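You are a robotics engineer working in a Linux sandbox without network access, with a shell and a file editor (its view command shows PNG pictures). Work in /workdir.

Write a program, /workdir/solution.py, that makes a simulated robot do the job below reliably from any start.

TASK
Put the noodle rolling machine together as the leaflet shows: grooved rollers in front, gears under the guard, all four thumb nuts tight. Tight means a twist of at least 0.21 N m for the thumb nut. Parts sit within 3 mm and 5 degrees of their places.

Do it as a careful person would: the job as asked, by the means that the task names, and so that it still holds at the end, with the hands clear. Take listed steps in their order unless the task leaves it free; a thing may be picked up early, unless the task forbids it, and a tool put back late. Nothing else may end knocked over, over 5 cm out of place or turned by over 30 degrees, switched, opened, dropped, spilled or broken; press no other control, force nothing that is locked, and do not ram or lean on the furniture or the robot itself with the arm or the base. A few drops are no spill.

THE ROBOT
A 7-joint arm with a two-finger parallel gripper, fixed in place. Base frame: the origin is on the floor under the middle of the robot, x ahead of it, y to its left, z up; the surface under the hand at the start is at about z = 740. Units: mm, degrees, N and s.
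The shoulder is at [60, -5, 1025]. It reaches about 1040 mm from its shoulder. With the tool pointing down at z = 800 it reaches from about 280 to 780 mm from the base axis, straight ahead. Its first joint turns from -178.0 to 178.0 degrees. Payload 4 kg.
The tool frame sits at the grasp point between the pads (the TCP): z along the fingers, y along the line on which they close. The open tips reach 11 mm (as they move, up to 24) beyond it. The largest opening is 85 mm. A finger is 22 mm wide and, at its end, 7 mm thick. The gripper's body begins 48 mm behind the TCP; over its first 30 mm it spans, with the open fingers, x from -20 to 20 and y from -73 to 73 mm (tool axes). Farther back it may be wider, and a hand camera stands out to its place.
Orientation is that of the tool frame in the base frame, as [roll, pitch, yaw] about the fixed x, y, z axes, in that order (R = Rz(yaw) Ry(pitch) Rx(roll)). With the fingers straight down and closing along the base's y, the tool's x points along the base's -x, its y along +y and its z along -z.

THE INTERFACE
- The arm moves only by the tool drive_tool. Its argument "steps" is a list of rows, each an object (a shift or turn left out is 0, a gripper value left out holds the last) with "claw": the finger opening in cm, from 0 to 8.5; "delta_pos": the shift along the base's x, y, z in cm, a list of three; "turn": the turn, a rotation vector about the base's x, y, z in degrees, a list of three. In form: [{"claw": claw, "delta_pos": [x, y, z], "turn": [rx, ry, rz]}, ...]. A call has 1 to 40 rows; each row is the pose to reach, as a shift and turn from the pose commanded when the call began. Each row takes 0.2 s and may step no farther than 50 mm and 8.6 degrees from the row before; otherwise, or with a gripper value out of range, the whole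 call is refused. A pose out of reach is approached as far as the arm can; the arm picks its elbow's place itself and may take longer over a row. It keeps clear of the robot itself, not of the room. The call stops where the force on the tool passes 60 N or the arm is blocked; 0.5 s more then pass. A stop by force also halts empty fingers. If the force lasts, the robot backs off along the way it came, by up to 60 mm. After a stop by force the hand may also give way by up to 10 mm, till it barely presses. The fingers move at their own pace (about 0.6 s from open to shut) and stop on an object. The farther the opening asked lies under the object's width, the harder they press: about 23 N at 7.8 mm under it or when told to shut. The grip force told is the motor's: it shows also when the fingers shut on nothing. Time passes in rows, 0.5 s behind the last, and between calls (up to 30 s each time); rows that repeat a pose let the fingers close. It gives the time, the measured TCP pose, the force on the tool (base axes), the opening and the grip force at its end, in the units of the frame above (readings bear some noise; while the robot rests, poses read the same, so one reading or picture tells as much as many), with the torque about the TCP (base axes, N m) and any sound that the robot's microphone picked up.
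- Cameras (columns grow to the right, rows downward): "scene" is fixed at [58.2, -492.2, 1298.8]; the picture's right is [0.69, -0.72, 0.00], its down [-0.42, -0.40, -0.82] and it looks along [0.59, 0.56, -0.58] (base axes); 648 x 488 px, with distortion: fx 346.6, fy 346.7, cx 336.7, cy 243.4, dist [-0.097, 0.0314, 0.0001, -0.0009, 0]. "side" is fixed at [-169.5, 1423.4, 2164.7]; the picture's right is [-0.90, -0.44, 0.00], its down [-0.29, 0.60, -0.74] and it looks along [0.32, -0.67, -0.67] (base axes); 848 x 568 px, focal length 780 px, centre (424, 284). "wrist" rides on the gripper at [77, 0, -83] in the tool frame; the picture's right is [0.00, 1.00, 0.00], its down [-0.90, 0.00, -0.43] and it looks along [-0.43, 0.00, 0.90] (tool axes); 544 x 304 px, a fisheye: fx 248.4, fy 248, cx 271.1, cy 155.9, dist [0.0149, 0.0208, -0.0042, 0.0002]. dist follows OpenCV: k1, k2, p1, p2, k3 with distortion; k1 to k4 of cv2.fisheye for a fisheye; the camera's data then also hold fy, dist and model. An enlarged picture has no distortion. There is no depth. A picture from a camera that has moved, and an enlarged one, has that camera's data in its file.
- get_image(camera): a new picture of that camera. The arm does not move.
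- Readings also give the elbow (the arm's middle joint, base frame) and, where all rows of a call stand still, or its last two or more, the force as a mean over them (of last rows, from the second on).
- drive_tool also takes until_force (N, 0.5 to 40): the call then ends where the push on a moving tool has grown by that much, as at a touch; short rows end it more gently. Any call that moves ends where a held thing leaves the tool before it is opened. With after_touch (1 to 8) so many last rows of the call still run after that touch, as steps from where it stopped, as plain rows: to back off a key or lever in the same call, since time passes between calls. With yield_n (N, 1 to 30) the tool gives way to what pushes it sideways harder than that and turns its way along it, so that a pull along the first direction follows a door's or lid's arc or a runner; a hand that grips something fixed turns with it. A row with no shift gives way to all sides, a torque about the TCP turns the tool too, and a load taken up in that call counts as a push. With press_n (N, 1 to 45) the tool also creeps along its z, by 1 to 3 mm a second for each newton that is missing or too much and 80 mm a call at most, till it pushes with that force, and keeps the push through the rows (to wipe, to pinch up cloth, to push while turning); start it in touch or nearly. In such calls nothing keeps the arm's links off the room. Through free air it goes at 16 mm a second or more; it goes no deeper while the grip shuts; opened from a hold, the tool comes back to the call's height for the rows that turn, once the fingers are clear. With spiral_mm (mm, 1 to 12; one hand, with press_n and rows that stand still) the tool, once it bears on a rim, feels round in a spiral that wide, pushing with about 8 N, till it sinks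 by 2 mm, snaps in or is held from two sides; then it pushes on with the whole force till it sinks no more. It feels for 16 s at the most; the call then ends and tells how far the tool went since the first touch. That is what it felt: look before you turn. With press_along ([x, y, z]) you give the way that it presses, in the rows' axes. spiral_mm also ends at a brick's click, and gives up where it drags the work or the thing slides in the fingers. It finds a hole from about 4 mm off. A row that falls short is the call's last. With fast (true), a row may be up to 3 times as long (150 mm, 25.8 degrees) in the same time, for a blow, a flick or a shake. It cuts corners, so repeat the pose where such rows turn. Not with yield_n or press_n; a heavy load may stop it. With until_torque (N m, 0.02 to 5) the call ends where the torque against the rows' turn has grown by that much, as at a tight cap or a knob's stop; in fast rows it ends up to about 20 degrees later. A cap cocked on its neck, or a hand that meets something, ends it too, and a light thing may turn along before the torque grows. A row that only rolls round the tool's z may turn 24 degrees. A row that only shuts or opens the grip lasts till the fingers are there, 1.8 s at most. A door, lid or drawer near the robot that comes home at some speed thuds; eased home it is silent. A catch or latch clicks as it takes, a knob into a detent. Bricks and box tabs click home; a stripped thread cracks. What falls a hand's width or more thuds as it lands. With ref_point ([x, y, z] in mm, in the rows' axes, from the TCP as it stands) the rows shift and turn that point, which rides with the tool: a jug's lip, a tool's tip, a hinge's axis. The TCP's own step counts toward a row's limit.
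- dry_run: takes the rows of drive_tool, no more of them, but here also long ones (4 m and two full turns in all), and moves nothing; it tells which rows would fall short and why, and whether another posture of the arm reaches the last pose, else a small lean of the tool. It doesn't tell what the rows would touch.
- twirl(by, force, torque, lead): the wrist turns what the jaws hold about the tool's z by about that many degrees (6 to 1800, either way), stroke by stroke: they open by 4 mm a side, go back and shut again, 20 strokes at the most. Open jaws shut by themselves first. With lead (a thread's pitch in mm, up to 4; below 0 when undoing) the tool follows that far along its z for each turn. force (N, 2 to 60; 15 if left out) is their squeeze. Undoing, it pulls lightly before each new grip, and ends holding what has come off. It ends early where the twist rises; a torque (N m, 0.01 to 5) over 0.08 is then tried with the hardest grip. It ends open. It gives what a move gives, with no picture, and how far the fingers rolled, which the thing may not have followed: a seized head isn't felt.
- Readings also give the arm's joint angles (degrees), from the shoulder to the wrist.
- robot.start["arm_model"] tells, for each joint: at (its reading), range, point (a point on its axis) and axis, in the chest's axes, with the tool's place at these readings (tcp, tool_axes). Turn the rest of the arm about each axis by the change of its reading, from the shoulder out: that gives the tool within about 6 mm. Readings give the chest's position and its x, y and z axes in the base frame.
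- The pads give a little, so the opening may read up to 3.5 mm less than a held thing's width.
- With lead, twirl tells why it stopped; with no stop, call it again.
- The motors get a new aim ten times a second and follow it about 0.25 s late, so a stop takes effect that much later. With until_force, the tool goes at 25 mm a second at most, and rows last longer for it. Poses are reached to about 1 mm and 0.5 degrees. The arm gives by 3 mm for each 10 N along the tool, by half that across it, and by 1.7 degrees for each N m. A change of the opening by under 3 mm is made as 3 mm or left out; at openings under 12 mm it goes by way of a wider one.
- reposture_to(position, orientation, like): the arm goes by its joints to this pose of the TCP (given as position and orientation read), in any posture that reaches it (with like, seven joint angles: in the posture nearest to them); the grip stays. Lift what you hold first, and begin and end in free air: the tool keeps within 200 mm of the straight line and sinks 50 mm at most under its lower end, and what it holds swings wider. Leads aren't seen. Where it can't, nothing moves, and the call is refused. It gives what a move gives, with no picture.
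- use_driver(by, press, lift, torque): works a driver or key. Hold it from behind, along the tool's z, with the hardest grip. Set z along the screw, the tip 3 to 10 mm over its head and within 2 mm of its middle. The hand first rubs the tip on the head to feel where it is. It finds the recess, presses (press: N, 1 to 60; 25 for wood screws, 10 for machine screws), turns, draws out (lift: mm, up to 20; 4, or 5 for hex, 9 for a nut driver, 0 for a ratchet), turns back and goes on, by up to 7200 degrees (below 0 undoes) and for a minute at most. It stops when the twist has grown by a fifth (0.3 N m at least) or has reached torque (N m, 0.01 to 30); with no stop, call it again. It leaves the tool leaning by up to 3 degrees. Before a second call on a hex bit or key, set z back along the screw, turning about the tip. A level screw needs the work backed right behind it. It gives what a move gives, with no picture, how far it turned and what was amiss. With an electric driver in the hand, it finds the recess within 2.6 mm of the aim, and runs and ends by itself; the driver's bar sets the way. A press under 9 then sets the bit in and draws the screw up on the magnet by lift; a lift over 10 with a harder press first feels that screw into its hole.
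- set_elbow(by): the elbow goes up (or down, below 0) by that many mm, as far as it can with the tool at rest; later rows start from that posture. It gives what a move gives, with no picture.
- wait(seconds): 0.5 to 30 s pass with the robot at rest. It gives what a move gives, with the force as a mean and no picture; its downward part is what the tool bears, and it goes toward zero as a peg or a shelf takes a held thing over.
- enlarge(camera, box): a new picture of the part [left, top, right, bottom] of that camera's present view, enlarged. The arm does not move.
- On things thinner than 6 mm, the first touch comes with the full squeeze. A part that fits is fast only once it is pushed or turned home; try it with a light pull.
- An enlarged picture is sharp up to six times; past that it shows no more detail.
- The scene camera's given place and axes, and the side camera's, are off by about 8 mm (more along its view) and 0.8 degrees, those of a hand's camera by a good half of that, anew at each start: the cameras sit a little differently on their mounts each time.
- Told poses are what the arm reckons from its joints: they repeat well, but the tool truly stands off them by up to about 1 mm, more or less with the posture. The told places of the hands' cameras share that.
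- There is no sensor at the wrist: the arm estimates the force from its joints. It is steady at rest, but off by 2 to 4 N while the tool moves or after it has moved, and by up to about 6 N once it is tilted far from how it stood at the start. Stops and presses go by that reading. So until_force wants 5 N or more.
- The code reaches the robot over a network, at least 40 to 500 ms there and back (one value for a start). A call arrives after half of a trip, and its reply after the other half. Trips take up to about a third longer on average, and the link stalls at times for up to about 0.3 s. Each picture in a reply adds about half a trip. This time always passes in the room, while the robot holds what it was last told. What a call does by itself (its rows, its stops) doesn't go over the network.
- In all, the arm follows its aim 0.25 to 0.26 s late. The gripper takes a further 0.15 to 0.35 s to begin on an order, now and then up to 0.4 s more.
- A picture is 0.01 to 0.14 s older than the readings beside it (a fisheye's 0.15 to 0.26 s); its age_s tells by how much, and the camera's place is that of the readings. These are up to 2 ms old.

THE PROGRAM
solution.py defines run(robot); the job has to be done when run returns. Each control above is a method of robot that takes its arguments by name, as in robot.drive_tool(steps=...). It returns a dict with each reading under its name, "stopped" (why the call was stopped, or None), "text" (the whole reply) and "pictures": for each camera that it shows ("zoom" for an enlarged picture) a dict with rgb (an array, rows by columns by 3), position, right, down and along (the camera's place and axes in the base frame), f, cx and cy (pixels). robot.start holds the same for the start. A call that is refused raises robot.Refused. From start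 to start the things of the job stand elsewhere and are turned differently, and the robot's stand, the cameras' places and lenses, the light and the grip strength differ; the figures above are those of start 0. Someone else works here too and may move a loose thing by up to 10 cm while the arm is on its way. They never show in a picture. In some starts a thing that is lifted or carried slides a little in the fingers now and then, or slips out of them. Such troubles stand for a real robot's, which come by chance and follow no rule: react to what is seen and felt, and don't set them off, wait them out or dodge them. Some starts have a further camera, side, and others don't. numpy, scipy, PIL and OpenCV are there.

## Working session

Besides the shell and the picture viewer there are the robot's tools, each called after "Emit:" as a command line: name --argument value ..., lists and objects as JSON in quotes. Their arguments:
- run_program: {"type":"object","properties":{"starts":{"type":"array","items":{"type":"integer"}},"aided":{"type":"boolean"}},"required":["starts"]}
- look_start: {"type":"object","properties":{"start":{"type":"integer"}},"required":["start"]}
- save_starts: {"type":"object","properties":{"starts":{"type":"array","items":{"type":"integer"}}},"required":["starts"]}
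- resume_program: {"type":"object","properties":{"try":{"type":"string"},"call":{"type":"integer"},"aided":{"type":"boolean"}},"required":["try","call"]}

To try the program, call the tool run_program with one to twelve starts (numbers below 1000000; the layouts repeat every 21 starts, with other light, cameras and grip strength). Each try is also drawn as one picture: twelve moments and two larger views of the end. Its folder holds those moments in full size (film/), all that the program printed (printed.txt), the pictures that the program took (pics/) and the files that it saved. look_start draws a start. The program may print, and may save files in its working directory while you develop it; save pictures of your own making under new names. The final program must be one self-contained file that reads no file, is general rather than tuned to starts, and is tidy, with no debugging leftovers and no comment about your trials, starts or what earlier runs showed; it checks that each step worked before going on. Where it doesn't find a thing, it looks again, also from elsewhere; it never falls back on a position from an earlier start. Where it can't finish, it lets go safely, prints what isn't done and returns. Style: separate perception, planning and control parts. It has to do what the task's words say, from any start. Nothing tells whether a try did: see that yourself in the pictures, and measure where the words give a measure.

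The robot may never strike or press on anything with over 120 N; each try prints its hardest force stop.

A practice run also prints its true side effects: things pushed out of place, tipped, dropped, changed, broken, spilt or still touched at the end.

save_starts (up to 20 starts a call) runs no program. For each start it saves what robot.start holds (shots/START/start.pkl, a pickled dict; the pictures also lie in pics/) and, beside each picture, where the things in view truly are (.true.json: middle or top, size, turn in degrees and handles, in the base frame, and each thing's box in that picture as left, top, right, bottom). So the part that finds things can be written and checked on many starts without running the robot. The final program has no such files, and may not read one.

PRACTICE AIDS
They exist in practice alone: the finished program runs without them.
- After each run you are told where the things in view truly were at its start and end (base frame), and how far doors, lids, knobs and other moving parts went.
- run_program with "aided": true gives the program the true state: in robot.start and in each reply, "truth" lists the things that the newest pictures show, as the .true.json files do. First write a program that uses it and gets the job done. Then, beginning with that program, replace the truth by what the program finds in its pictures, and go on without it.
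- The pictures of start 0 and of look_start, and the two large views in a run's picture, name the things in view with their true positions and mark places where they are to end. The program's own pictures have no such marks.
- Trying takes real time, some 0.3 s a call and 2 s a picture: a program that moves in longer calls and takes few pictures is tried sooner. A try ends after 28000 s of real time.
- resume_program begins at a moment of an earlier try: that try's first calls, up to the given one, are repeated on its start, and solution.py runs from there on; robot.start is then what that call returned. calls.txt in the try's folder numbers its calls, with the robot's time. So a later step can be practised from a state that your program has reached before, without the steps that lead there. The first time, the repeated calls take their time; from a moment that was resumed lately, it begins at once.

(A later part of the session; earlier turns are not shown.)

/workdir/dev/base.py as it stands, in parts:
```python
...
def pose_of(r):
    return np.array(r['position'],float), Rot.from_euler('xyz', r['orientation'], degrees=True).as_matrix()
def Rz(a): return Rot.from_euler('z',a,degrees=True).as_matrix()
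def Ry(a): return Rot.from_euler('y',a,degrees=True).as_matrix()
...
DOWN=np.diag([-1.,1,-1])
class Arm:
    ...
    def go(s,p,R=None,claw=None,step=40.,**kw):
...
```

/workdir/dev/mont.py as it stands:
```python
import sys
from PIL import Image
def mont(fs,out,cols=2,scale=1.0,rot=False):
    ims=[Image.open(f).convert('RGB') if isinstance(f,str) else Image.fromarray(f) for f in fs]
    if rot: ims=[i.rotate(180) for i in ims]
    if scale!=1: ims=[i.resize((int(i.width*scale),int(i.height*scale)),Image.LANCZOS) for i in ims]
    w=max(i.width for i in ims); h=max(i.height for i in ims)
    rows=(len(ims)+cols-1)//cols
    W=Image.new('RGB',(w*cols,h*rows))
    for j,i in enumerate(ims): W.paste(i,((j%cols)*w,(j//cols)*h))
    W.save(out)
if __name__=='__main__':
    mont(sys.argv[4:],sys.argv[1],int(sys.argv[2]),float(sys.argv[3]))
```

View /workdir/pics/a.png

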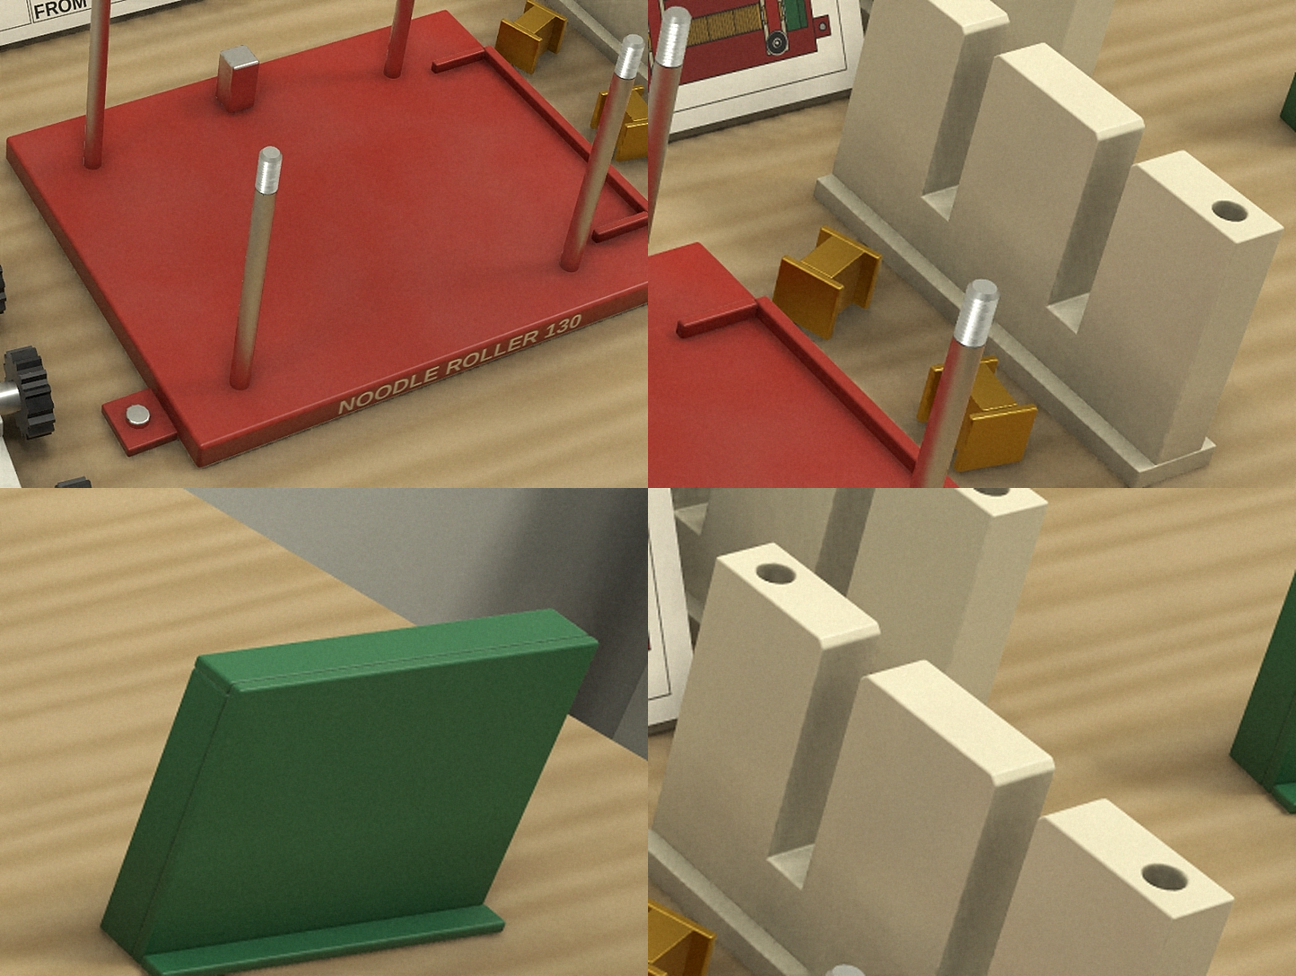

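View /workdir/pics/b.png

```text
The path /workdir/pics/b.png does not exist. Please provide a valid path.
```

```bash
cd /workdir && ls runs/005_start12/pics runs/005_start12 | tr '\n' ' '; python3 -c "
import pickle
s=pickle.load(open('shots/0/start.pkl','rb')); print(s.keys())"
```

```text
runs/005_start12: calls.txt film film.png pics printed.txt solution.py  runs/005_start12/pics: 000_scene.json 000_scene.png 000_side.json 000_side.png 000_wrist.json 000_wrist.png 001_zoom.json 001_zoom.png 002_zoom.json 002_zoom.png 003_zoom.json 003_zoom.png 004_zoom.json 004_zoom.png 005_zoom.json 005_zoom.png 006_zoom.json 006_zoom.png 007_zoom.json 007_zoom.png 008_zoom.json 008_zoom.png 009_zoom.json 009_zoom.png 010_zoom.json 010_zoom.png 011_zoom.json 011_zoom.png 012_zoom.json 012_zoom.png 013_zoom.json 013_zoom.png 014_zoom.json 014_zoom.png 015_zoom.json 015_zoom.png 016_zoom.json 016_zoom.png 017_zoom.json 017_zoom.png 018_zoom.json 018_zoom.png 019_zoom.json 019_zoom.png 021_zoom.json 021_zoom.png 022_zoom.json 022_zoom.png 023_zoom.json 023_zoom.png dict_keys(['stopped', 'text', 'time_s', 'position', 'orientation', 'force', 'torque', 'gripper_width', 'gripper_force', 'joint angles', 'elbow', 'chest position', 'chest axes', 'pictures', 'arm_model'])
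```

View /workdir/runs/005_start12/film.png

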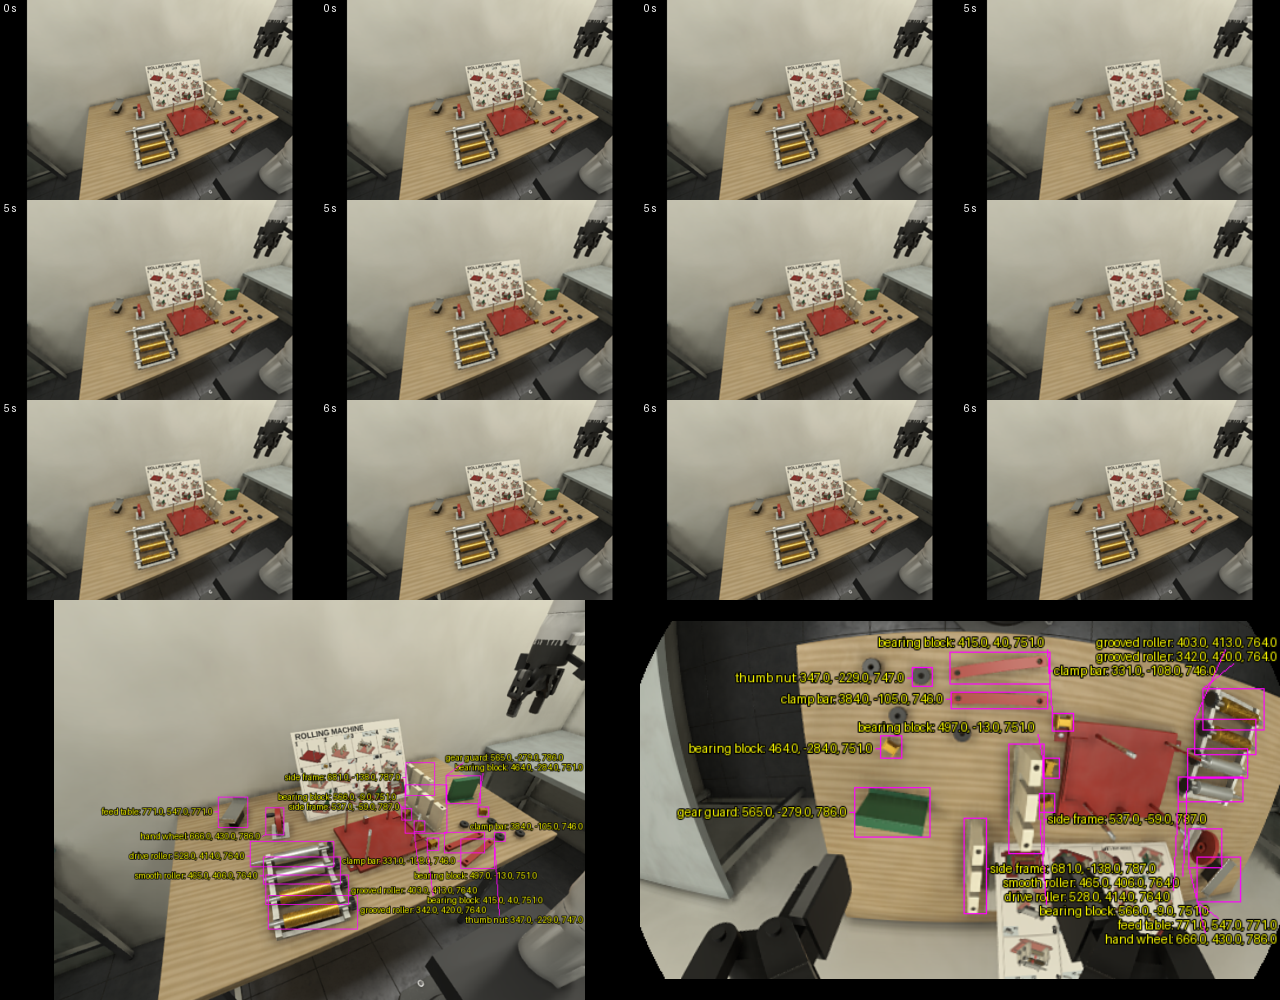

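```bash
cd /workdir && python3 - <<'EOF'
import json,glob,collections
S=collections.defaultdict(set)
for f in glob.glob('shots/*/pics/*.true.json'):
    for k in json.load(open(f))['things']: S[k['name']].add(tuple(k['size'])); S['keys']|=set(k)
print(dict(S))
import pickle,numpy as np
for i in range(0,20,2):
    s=pickle.load(open(f'shots/{i}/start.pkl','rb')); w=s['pictures']['wrist']
    from scipy.spatial.transform import Rotation as Rot
    R=Rot.from_euler('xyz',s['orientation'],degrees=True).as_matrix()
    print(i,w['f'],w['cx'],w['cy'],w['rgb'].shape,np.round(R.T@(w['position']-s['position']),1),np.round(R.T@w['along'],3),np.round(R.T@w['right'],3),s['joint angles'])
EOF
cat >> dev/base.py <<'EOF'
def fish(pic,P):
    R=np.array([pic['right'],pic['down'],pic['along']]); q=(np.atleast_2d(P)-pic['position'])@R.T
    return cv2.fisheye.distortPoints((q[:,:2]/q[:,2:])[None].astype(np.float64),np.array([[pic['f'],0,pic['cx']],[0,pic['fy'],pic['cy']],[0,0,1]]),np.array(pic['dist'],float))[0]
class Eye:
    def __init__(s,robot,arm):
        s.r=robot; s.a=arm; w=robot.start['pictures']['wrist']; s.w=w
        p,R=pose_of(robot.start)
        s.t=R.T@(w['position']-p); s.Rc=R.T@np.array([w['right'],w['down'],w['along']]).T
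        s.log=[]; s.psi=None
    def zoom(s,T,half,tag=''):
        p,R=pose_of(s.a.last); C=R@s.Rc
        pic=dict(s.w,position=p+R@s.t,right=C[:,0],down=C[:,1],along=C[:,2])
        c=fish(pic,T)[0]; h=half/np.linalg.norm(T-pic['position'])*s.w['f']
        box=[max(0,c[0]-h),max(0,c[1]-h),min(544,c[0]+h),min(304,c[1]+h)]
        r=s.r.enlarge(camera='wrist',box=[int(b) for b in box])
        s.log.append(dict(tag=tag,pic=r['pictures']['zoom'],state={k:v for k,v in s.a.last.items() if k not in('pictures','truth')}))
    def goto(s,p,R,safe=1080):
        a=s.a
        def rel(p,R):
            az=np.degrees(np.arctan2(p[1],p[0]-60)); 
            x=R[:,0]; y=R[:,1]; psi=np.degrees(np.arctan2(x[1]-y[0]*-1*-1*-1,x[0]-y[1]))
            return az,psi
        a.go([a.p[0],a.p[1],max(a.p[2],p[2],950)])
        try:
            a.last=s.r.reposture_to(position=[p[0],p[1],max(p[2],950)],orientation=list(Rot.from_matrix(R).as_euler('xyz',degrees=True)))
        except s.r.Refused as e:
            print('refused',e); return False
        a.p,a.R=pose_of(a.last)
        a.go(p,R); a.last=s.r.wait(seconds=0.5)
        return True
    def look(s,T,az,el,d,half,tag=''):
        T=np.array(T,float)
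        R=Rz(az+180)@Ry(el-64.5)@DOWN
        cam=T-R@s.Rc[:,2]*d
        if s.goto(cam-R@s.t,R): s.zoom(T,half,tag)
        print(tag,az,el,s.a.last['position'],s.a.last['joint angles'],s.a.last['time_s'])
    def save(s,n='log'):
        pickle.dump(s.log,open(n+'.pkl','wb'))
EOF
cat dev/base.py > solution.py; cat >> solution.py <<'EOF'
def run(robot):
    a=Arm(robot); e=Eye(robot,a)
    B=[545,160,800]
    for az,el in ((180,60),(130,60),(90,60),(45,75),(0,85),(-45,75),(-90,60),(-135,60),(170,40),(200,80)):
        e.look(B,az,el,330,160,'base')
    for az,el in ((180,45),(-90,50),(90,60),(-135,85)):
        e.look([537,-59,790],az,el,260,100,'frame')
    for az,el in ((180,60),(-90,50),(90,50),(-135,85)):
        e.look([384,-105,746],az,el,220,95,'bar')
    for az,el in ((180,45),(-90,50),(145,40),(-125,88)):
        e.look([464,-284,751],az,el,170,22,'block')
        e.zoom(np.array([347,-229,747.]),22,'nut')
    for az,el in ((180,45),(-90,50),(90,60),(0,60),(-135,85)):
        e.look([565,-279,786],az,el,240,80,'guard')
    for az,el in ((180,60),(-90,50),(90,50),(-135,85)):
        e.look([435,410,764],az,el,300,150,'rollers')
    for az,el in ((180,40),(-90,40),(90,50),(-150,70),(170,85)):
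        e.look([666,430,786],az,el,220,60,'wheel')
    for az,el in ((150,35),(-120,30),(-150,60),(-160,35)):
        e.look([771,547,771],az,el,240,75,'feed')
    e.save()
EOF
```

```text
{'side frame': {(30.0, 156.0, 94.0)}, 'keys': {'centre', 'box', 'foot_top_z', 'tilt', 'yaw', 'size', 'name'}, 'clamp bar': {(18.0, 156.0, 12.0)}, 'grooved roller': {(202.0, 32.0, 32.0)}, 'smooth roller': {(202.0, 32.0, 32.0)}, 'drive roller': {(233.0, 32.0, 32.0)}, 'bearing block': {(25.0, 22.0, 22.0)}, 'gear guard': {(28.0, 112.0, 92.0)}, 'feed table': {(120.0, 53.0, 62.0)}, 'hand wheel': {(50.0, 84.0, 84.0)}, 'thumb nut': {(29.0, 29.0, 15.0)}}
0 248.4 271.1 155.9 (304, 544, 3) [ 76.2   0.4 -82.8] [-0.429  0.001  0.903] [ 0.     1.    -0.001] [-2.8, 22.1, -37.0, 68.0, 13.1, 93.8, 148.8]
2 248.4 271.1 155.9 (304, 544, 3) [ 76.4   0.4 -82.9] [-0.43  -0.     0.903] [0.001 1.    0.001] [-13.5, 24.7, 30.8, 74.5, -12.6, 84.2, -136.7]
4 248.4 271.1 155.9 (304, 544, 3) [ 76.6  -0.2 -83.1] [-0.429  0.     0.903] [-0.001  1.    -0.001] [57.4, 3.7, 0.0, 90.2, 0.0, 86.2, 122.7]
6 248.4 271.1 155.9 (304, 544, 3) [ 76.8   0.5 -83.1] [-0.431 -0.003  0.902] [-0.002  1.     0.003] [-83.5, 19.5, 0.7, 81.3, -0.3, 79.2, -95.8]
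8 248.4 271.1 155.9 (304, 544, 3) [ 76.2  -0.2 -82.4] [-0.43  -0.001  0.903] [0.    1.    0.001] [-9.4, 17.0, -47.5, 87.7, 12.6, 80.7, 141.1]
10 248.4 271.1 155.9 (304, 544, 3) [ 76.6  -0.7 -82.7] [-0.431 -0.001  0.902] [-0.001  1.     0.001] [44.6, 2.5, -1.1, 85.5, 0.0, 92.0, 134.1]
12 248.4 271.1 155.9 (304, 544, 3) [ 77.   -0.4 -82.8] [-0.431  0.001  0.902] [ 0.001  1.    -0.001] [-11.3, 11.9, 19.9, 76.0, -4.0, 92.8, -149.4]
14 248.4 271.1 155.9 (304, 544, 3) [ 77.3  -0.5 -83.1] [-0.43  -0.001  0.903] [0.    1.    0.001] [39.6, 13.8, -2.1, 72.6, 0.6, 93.6, 138.7]
16 248.4 271.1 155.9 (304, 544, 3) [ 76.5  -0.5 -82.5] [-0.432  0.     0.902] [-0.  1. -0.] [48.1, 15.4, -2.1, 87.0, 0.5, 77.6, 129.8]
18 248.4 271.1 155.9 (304, 544, 3) [ 76.9  -0.7 -82.9] [-0.431 -0.001  0.903] [0.001 1.    0.002] [-23.9, 19.8, -61.2, 83.4, 17.3, 86.9, 143.2]
```

Emit:
run_program --starts '[12]' --aided true

```text
start 12: the program crashed; ended at 194 s after 108 calls; force stops 0; side effects: none; picture: runs/006_start12/film.png
truly, at the start (base frame, mm): side frame middle [537.0, -59.0, 787.0], turned -90.0 degrees; clamp bar middle [331.0, -108.0, 746.0], turned 11.0 degrees; side frame middle [681.0, -138.0, 787.0], turned -92.0 degrees; clamp bar middle [384.0, -105.0, 746.0], turned 0.0 degrees; grooved roller middle [342.0, 420.0, 764.0], turned -96.0 degrees; grooved roller middle [403.0, 413.0, 764.0], turned -96.0 degrees; smooth roller middle [465.0, 406.0, 764.0], turned -96.0 degrees; drive roller middle [528.0, 414.0, 764.0], turned -96.0 degrees; bearing block middle [497.0, -13.0, 751.0], turned -10.0 degrees; bearing block middle [415.0, 4.0, 751.0], turned -91.0 degrees; bearing block middle [566.0, -9.0, 751.0], turned -70.0 degrees; bearing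 block middle [464.0, -284.0, 751.0], turned 55.0 degrees; gear guard middle [565.0, -279.0, 786.0], turned 170.0 degrees; feed table middle [771.0, 547.0, 771.0], turned 152.0 degrees; hand wheel middle [666.0, 430.0, 786.0], turned -101.0 degrees; thumb nut middle [347.0, -229.0, 747.0], turned -96.0 degrees
truly, at the end (base frame, mm): side frame middle [537.0, -59.0, 787.0], turned -90.0 degrees; clamp bar middle [331.0, -108.0, 746.0], turned 11.0 degrees; side frame middle [681.0, -138.0, 787.0], turned -92.0 degrees; clamp bar middle [384.0, -105.0, 746.0], turned 0.0 degrees; grooved roller middle [342.0, 420.0, 764.0], turned -96.0 degrees; grooved roller middle [403.0, 413.0, 764.0], turned -96.0 degrees; smooth roller middle [465.0, 406.0, 764.0], turned -96.0 degrees; drive roller middle [528.0, 414.0, 764.0], turned -96.0 degrees; bearing block middle [497.0, -13.0, 751.0], turned -10.0 degrees; bearing block middle [415.0, 4.0, 751.0], turned -91.0 degrees; bearing block middle [566.0, -9.0, 751.0], turned -70.0 degrees; bearing block middle [464.0, -284.0, 751.0], turned 55.0 degrees; gear guard middle [565.0, -279.0, 786.0], turned 170.0 degrees; feed table middle [771.0, 547.0, 771.0], turned 152.0 degrees; hand wheel middle [666.0, 430.0, 786.0], turned -101.0 degrees; thumb nut middle [347.0, -229.0, 747.0], turned -96.0 degrees
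63.2, 160.1, 1009.0] [73.4, 52.2, 105.4, 96.3, -52.5, 94.0, -149.3] 8.0
base 130 60 [492.6, 222.8, 1008.5] [3.1, 32.6, -46.1, 79.5, 28.0, 78.7, 79.5] 23.6
base 90 60 [544.7, 241.4, 1009.3] [18.6, 36.9, -20.1, 63.5, 15.7, 84.3, 52.8] 29.0
base 45 75 [562.4, 177.5, 1022.9] [15.1, 25.0, -2.1, 79.6, -4.4, 66.0, 29.4] 34.3
base 0 85 [531.1, 159.9, 1024.0] [51.1, 15.8, 35.8, 98.5, -4.2, 49.1, -15.6] 40.6
base -45 75 [562.6, 143.0, 1023.2] [47.1, 30.9, 43.9, 77.2, -13.0, 73.4, -50.6] 46.5
base -90 60 [545.1, 78.1, 1009.1] [31.6, 29.5, 42.0, 80.7, -24.6, 78.2, -77.9] 52.0
base -135 60 [487.2, 102.2, 1009.0] [53.7, 24.5, 61.3, 94.7, -26.1, 71.8, -122.2] 58.3
base 170 40 [398.6, 184.9, 968.3] [17.7, 8.3, -29.6, 120.7, 36.8, 43.8, 98.4] 73.4
base 200 80 [540.0, 158.5, 1024.6] [0.1, 48.7, -50.6, 51.3, 30.7, 107.5, 162.0] 80.5
frame 180 45 [452.9, -58.6, 921.0] [-67.8, 31.2, -78.0, 124.1, 54.8, 39.8, 136.1] 87.7
frame -90 50 [536.7, -131.1, 928.4] [-33.9, 36.2, -17.5, 81.7, -3.4, 68.2, -69.4] 102.4
frame 90 60 [536.9, -11.9, 938.8] [-24.2, 35.0, -42.0, 88.5, 29.5, 68.2, 65.3] 113.3
frame -135 85 [551.0, -45.0, 944.1] [16.5, 42.1, 26.3, 70.3, -1.7, 84.3, -128.9] 127.2
bar 180 60 [357.2, -104.2, 859.5] [19.7, 21.0, 52.0, 131.3, -33.1, 35.9, -122.8] 134.0
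bar -90 50 [383.9, -151.3, 853.5] [-48.6, 29.5, -18.0, 112.3, -4.9, 47.3, -54.1] 143.4
bar 90 50 [384.0, -58.6, 852.8] [-20.8, 25.2, -31.4, 124.8, 41.6, 43.8, 48.7] 154.6
bar -135 85 [401.1, -88.4, 860.6] [35.6, 40.7, 57.3, 110.2, -18.3, 57.0, -106.1] 168.3
block 180 45 [444.0, -284.0, 819.0] [-16.4, 38.7, 42.2, 115.7, -69.4, 42.6, -73.8] 175.5
block -90 50 [463.3, -297.5, 821.1] [-39.3, 46.2, 6.6, 82.3, -17.0, 63.1, -36.4] 183.9
block 145 40 [443.2, -269.1, 817.2] [-2.3, 37.3, 46.6, 127.1, -94.2, 26.9, -90.4] 193.8
Traceback (most recent call last):
  File "solution.py", line 78, in run
    e.zoom(np.array([347,-229,747.]),22,'nut')
    ~~~~~~^^^^^^^^^^^^^^^^^^^^^^^^^^^^^^^^^^^^
  File "solution.py", line 43, in zoom
    r=s.r.enlarge(camera='wrist',box=[int(b) for b in box])
Refused: -9 is not a number from 0 to 304
```

```bash
cd /workdir; d=$(ls -d runs/* | tail -1); ls $d; cat $d/printed.txt | cut -c1-200
```

```text
calls.txt
film
film.png
pics
printed.txt
solution.py
base 180 60 [463.2, 160.1, 1009.0] [73.4, 52.2, 105.4, 96.3, -52.5, 94.0, -149.3] 8.0
base 130 60 [492.6, 222.8, 1008.5] [3.1, 32.6, -46.1, 79.5, 28.0, 78.7, 79.5] 23.6
base 90 60 [544.7, 241.4, 1009.3] [18.6, 36.9, -20.1, 63.5, 15.7, 84.3, 52.8] 29.0
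base 45 75 [562.4, 177.5, 1022.9] [15.1, 25.0, -2.1, 79.6, -4.4, 66.0, 29.4] 34.3
base 0 85 [531.1, 159.9, 1024.0] [51.1, 15.8, 35.8, 98.5, -4.2, 49.1, -15.6] 40.6
base -45 75 [562.6, 143.0, 1023.2] [47.1, 30.9, 43.9, 77.2, -13.0, 73.4, -50.6] 46.5
base -90 60 [545.1, 78.1, 1009.1] [31.6, 29.5, 42.0, 80.7, -24.6, 78.2, -77.9] 52.0
base -135 60 [487.2, 102.2, 1009.0] [53.7, 24.5, 61.3, 94.7, -26.1, 71.8, -122.2] 58.3
base 170 40 [398.6, 184.9, 968.3] [17.7, 8.3, -29.6, 120.7, 36.8, 43.8, 98.4] 73.4
base 200 80 [540.0, 158.5, 1024.6] [0.1, 48.7, -50.6, 51.3, 30.7, 107.5, 162.0] 80.5
frame 180 45 [452.9, -58.6, 921.0] [-67.8, 31.2, -78.0, 124.1, 54.8, 39.8, 136.1] 87.7
frame -90 50 [536.7, -131.1, 928.4] [-33.9, 36.2, -17.5, 81.7, -3.4, 68.2, -69.4] 102.4
frame 90 60 [536.9, -11.9, 938.8] [-24.2, 35.0, -42.0, 88.5, 29.5, 68.2, 65.3] 113.3
frame -135 85 [551.0, -45.0, 944.1] [16.5, 42.1, 26.3, 70.3, -1.7, 84.3, -128.9] 127.2
bar 180 60 [357.2, -104.2, 859.5] [19.7, 21.0, 52.0, 131.3, -33.1, 35.9, -122.8] 134.0
bar -90 50 [383.9, -151.3, 853.5] [-48.6, 29.5, -18.0, 112.3, -4.9, 47.3, -54.1] 143.4
bar 90 50 [384.0, -58.6, 852.8] [-20.8, 25.2, -31.4, 124.8, 41.6, 43.8, 48.7] 154.6
bar -135 85 [401.1, -88.4, 860.6] [35.6, 40.7, 57.3, 110.2, -18.3, 57.0, -106.1] 168.3
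block 180 45 [444.0, -284.0, 819.0] [-16.4, 38.7, 42.2, 115.7, -69.4, 42.6, -73.8] 175.5
block -90 50 [463.3, -297.5, 821.1] [-39.3, 46.2, 6.6, 82.3, -17.0, 63.1, -36.4] 183.9
block 145 40 [443.2, -269.1, 817.2] [-2.3, 37.3, 46.6, 127.1, -94.2, 26.9, -90.4] 193.8
Traceback (most recent call last):
  File "solution.py", line 78, in run
    e.zoom(np.array([347,-229,747.]),22,'nut')
    ~~~~~~^^^^^^^^^^^^^^^^^^^^^^^^^^^^^^^^^^^^
  File "solution.py", line 43, in zoom
    r=s.r.enlarge(camera='wrist',box=[int(b) for b in box])
Refused: -9 is not a number from 0 to 304
```

```bash
cd /workdir && python3 - <<'EOF'
s=open('dev/base.py').read()
s=s.replace("        r=s.r.enlarge(camera='wrist'","        if box[2]-box[0]<10 or box[3]-box[1]<10: return\n        r=s.r.enlarge(camera='wrist'")
s=s.replace("        print(tag,az,el,s.a.last['position'],s.a.last['joint angles'],s.a.last['time_s'])\n","        s.save()\n")
open('dev/base.py','w').write(s)
t=open('solution.py').read()
t=t[t.index('def run(robot)'):]
t=t.replace("        e.zoom(np.array([347,-229,747.]),22,'nut')\n","    for az,el in ((180,45),(-90,40),(-125,88)):\n        e.look([347,-229,747],az,el,170,22,'nut')\n")
t=t.replace("    e.save()","""    sc=robot.start['pictures']['scene']; C=np.array([sc['right'],sc['down'],sc['along']])
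    P=np.array([400,230,950.])
    q=C@(P+[0,0,90]-sc['position']); u=q[:2]/q[2]*sc['f']+[sc['cx'],sc['cy']]; h=190/q[2]*sc['f']
    az=np.degrees(np.arctan2(*(sc['position']-P)[[1,0]]))
    for da,claw in ((0,85),(0,25),(90,25),(180,25)):
        e.goto(P,Rz(az+180+da)@DOWN); a.go(P,claw=claw); a.last=robot.wait(seconds=1)
        r=robot.enlarge(camera='scene',box=[max(0,u[0]-h),max(0,u[1]-h),u[0]+h,u[1]+h])
        e.log.append(dict(tag='hand',pic=r['pictures']['zoom'],state={k:v for k,v in a.last.items() if k not in('pictures','truth')}))
    for claw in (85,60,40,29,18,0):
        a.go(P,claw=claw); a.last=robot.wait(seconds=1)
        r=robot.enlarge(camera='wrist',box=[130,150,414,304])
        e.log.append(dict(tag='fingers',pic=r['pictures']['zoom'],state={k:v for k,v in a.last.items() if k not in('pictures','truth')}))
    e.save()""")
open('solution.py','w').write(s+t)
EOF
```

```text
(no output)
```

Emit:
run_program --starts '[12]' --aided true

```text
start 12: the program ran to its end; ended at 443 s after 246 calls; force stops 0; side effects: none; picture: runs/007_start12/film.png
truly, at the start (base frame, mm): side frame middle [537.0, -59.0, 787.0], turned -90.0 degrees; clamp bar middle [331.0, -108.0, 746.0], turned 11.0 degrees; side frame middle [681.0, -138.0, 787.0], turned -92.0 degrees; clamp bar middle [384.0, -105.0, 746.0], turned 0.0 degrees; grooved roller middle [342.0, 420.0, 764.0], turned -96.0 degrees; grooved roller middle [403.0, 413.0, 764.0], turned -96.0 degrees; smooth roller middle [465.0, 406.0, 764.0], turned -96.0 degrees; drive roller middle [528.0, 414.0, 764.0], turned -96.0 degrees; bearing block middle [497.0, -13.0, 751.0], turned -10.0 degrees; bearing block middle [415.0, 4.0, 751.0], turned -91.0 degrees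; bearing block middle [566.0, -9.0, 751.0], turned -70.0 degrees; bearing block middle [464.0, -284.0, 751.0], turned 55.0 degrees; gear guard middle [565.0, -279.0, 786.0], turned 170.0 degrees; feed table middle [771.0, 547.0, 771.0], turned 152.0 degrees; hand wheel middle [666.0, 430.0, 786.0], turned -101.0 degrees; thumb nut middle [347.0, -229.0, 747.0], turned -96.0 degrees
truly, at the end (base frame, mm): side frame middle [537.0, -59.0, 787.0], turned -90.0 degrees; clamp bar middle [331.0, -108.0, 746.0], turned 11.0 degrees; side frame middle [681.0, -138.0, 787.0], turned -92.0 degrees; clamp bar middle [384.0, -105.0, 746.0], turned 0.0 degrees; grooved roller middle [342.0, 420.0, 764.0], turned -96.0 degrees; grooved roller middle [403.0, 413.0, 764.0], turned -96.0 degrees; smooth roller middle [465.0, 406.0, 764.0], turned -96.0 degrees; drive roller middle [528.0, 414.0, 764.0], turned -96.0 degrees; bearing block middle [497.0, -13.0, 751.0], turned -10.0 degrees; bearing block middle [415.0, 4.0, 751.0], turned -91.0 degrees; bearing block middle [566.0, -9.0, 751.0], turned -70.0 degrees; bearing block middle [464.0, -284.0, 751.0], turned 55.0 degrees; gear guard middle [565.0, -279.0, 786.0], turned 170.0 degrees; feed table middle [771.0, 547.0, 771.0], turned 152.0 degrees; hand wheel middle [666.0, 430.0, 786.0], turned -101.0 degrees; thumb nut middle [347.0, -229.0, 747.0], turned -96.0 degrees
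refused it found no way there; nothing moved
refused it found no way there; nothing moved
refused it found no way there; nothing moved
refused it found no way there; nothing moved
refused it found no way there; nothing moved
```

```bash
cd /workdir; d=$(ls -d runs/* | tail -1); ls $d; cp $d/log.pkl dev/log12.pkl; cd dev; python3 - <<'EOF'
import pickle,numpy as np
from base import *
from mont import mont
L=pickle.load(open('log12.pkl','rb'))
for i,l in enumerate(L):
    p,R=pose_of(l['state']); w=l['pic']
    if i%4==0 and l['tag']!='hand': print(i,l['tag'],w['f'],np.round(R.T@(w['position']-p),2),np.round(R.T@w['along'],4),np.round(R.T@w['right'],4))
print([(i,l['tag']) for i,l in enumerate(L)])
g=lambda *t:[l['pic']['rgb'][::-1,::-1].copy() if l['tag']!='hand' else l['pic']['rgb'] for l in L if l['tag'] in t]
mont(g('block','nut'),'../pics/a.png',4,0.8)
mont(g('wheel','feed'),'../pics/b.png',3,0.9)
mont(g('guard','rollers'),'../pics/c.png',3,0.9)
mont(g('hand'),'../pics/d.png',2,1)
EOF
```

```text
calls.txt
film
film.png
log.pkl
pics
printed.txt
solution.py
0 base 475.7 [ 77.21  -0.6  -82.72] [-0.4311  0.0014  0.9024] [ 9.0e-04  1.0e+00 -1.1e-03]
4 base 475.7 [ 76.47   0.71 -82.84] [-0.4297 -0.0024  0.903 ] [1.0e-04 1.0e+00 2.7e-03]
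8 base 473.4 [ 77.05  -0.39 -83.08] [-0.4295  0.0014  0.9031] [ 1.0e-04  1.0e+00 -1.4e-03]
12 frame 638.7 [ 76.35  -0.33 -82.75] [-0.4298  0.0015  0.9029] [ 1.5e-03  1.0e+00 -9.0e-04]
16 bar 552.7 [ 76.31  -0.13 -82.74] [-0.4297  0.0018  0.903 ] [ 0.0016  1.     -0.0011]
20 block 2029.4 [ 76.74  -0.52 -82.78] [-0.4296  0.0013  0.9031] [ 4.0e-04  1.0e+00 -1.2e-03]
24 nut 2029.4 [ 77.43  -0.21 -82.5 ] [-4.312e-01  4.000e-04  9.023e-01] [1.4000e-03 1.0001e+00 2.0000e-04]
28 guard 754.8 [ 76.52   0.47 -82.7 ] [-4.294e-01 -1.000e-04  9.031e-01] [1.3e-03 1.0e+00 7.0e-04]
32 rollers 454.8 [ 7.656e+01  7.000e-02 -8.256e+01] [-4.294e-01  4.000e-04  9.032e-01] [ 3.e-04  1.e+00 -3.e-04]
36 feed 816.7 [ 77.44  -0.1  -83.2 ] [-0.4316  0.0013  0.9021] [ 1.1e-03  1.0e+00 -9.0e-04]
44 fingers 372.8 [ 77.12   0.79 -82.7 ] [-4.311e-01 -6.000e-04  9.023e-01] [0.0018 1.     0.0015]
[(0, 'base'), (1, 'base'), (2, 'base'), (3, 'base'), (4, 'base'), (5, 'base'), (6, 'base'), (7, 'base'), (8, 'base'), (9, 'base'), (10, 'frame'), (11, 'frame'), (12, 'frame'), (13, 'frame'), (14, 'bar'), (15, 'bar'), (16, 'bar'), (17, 'bar'), (18, 'block'), (19, 'block'), (20, 'block'), (21, 'block'), (22, 'nut'), (23, 'nut'), (24, 'nut'), (25, 'guard'), (26, 'guard'), (27, 'guard'), (28, 'guard'), (29, 'guard'), (30, 'rollers'), (31, 'rollers'), (32, 'rollers'), (33, 'rollers'), (34, 'wheel'), (35, 'wheel'), (36, 'feed'), (37, 'feed'), (38, 'hand'), (39, 'hand'), (40, 'hand'), (41, 'hand'), (42, 'fingers'), (43, 'fingers'), (44, 'fingers'), (45, 'fingers'), (46, 'fingers'), (47, 'fingers')]
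```

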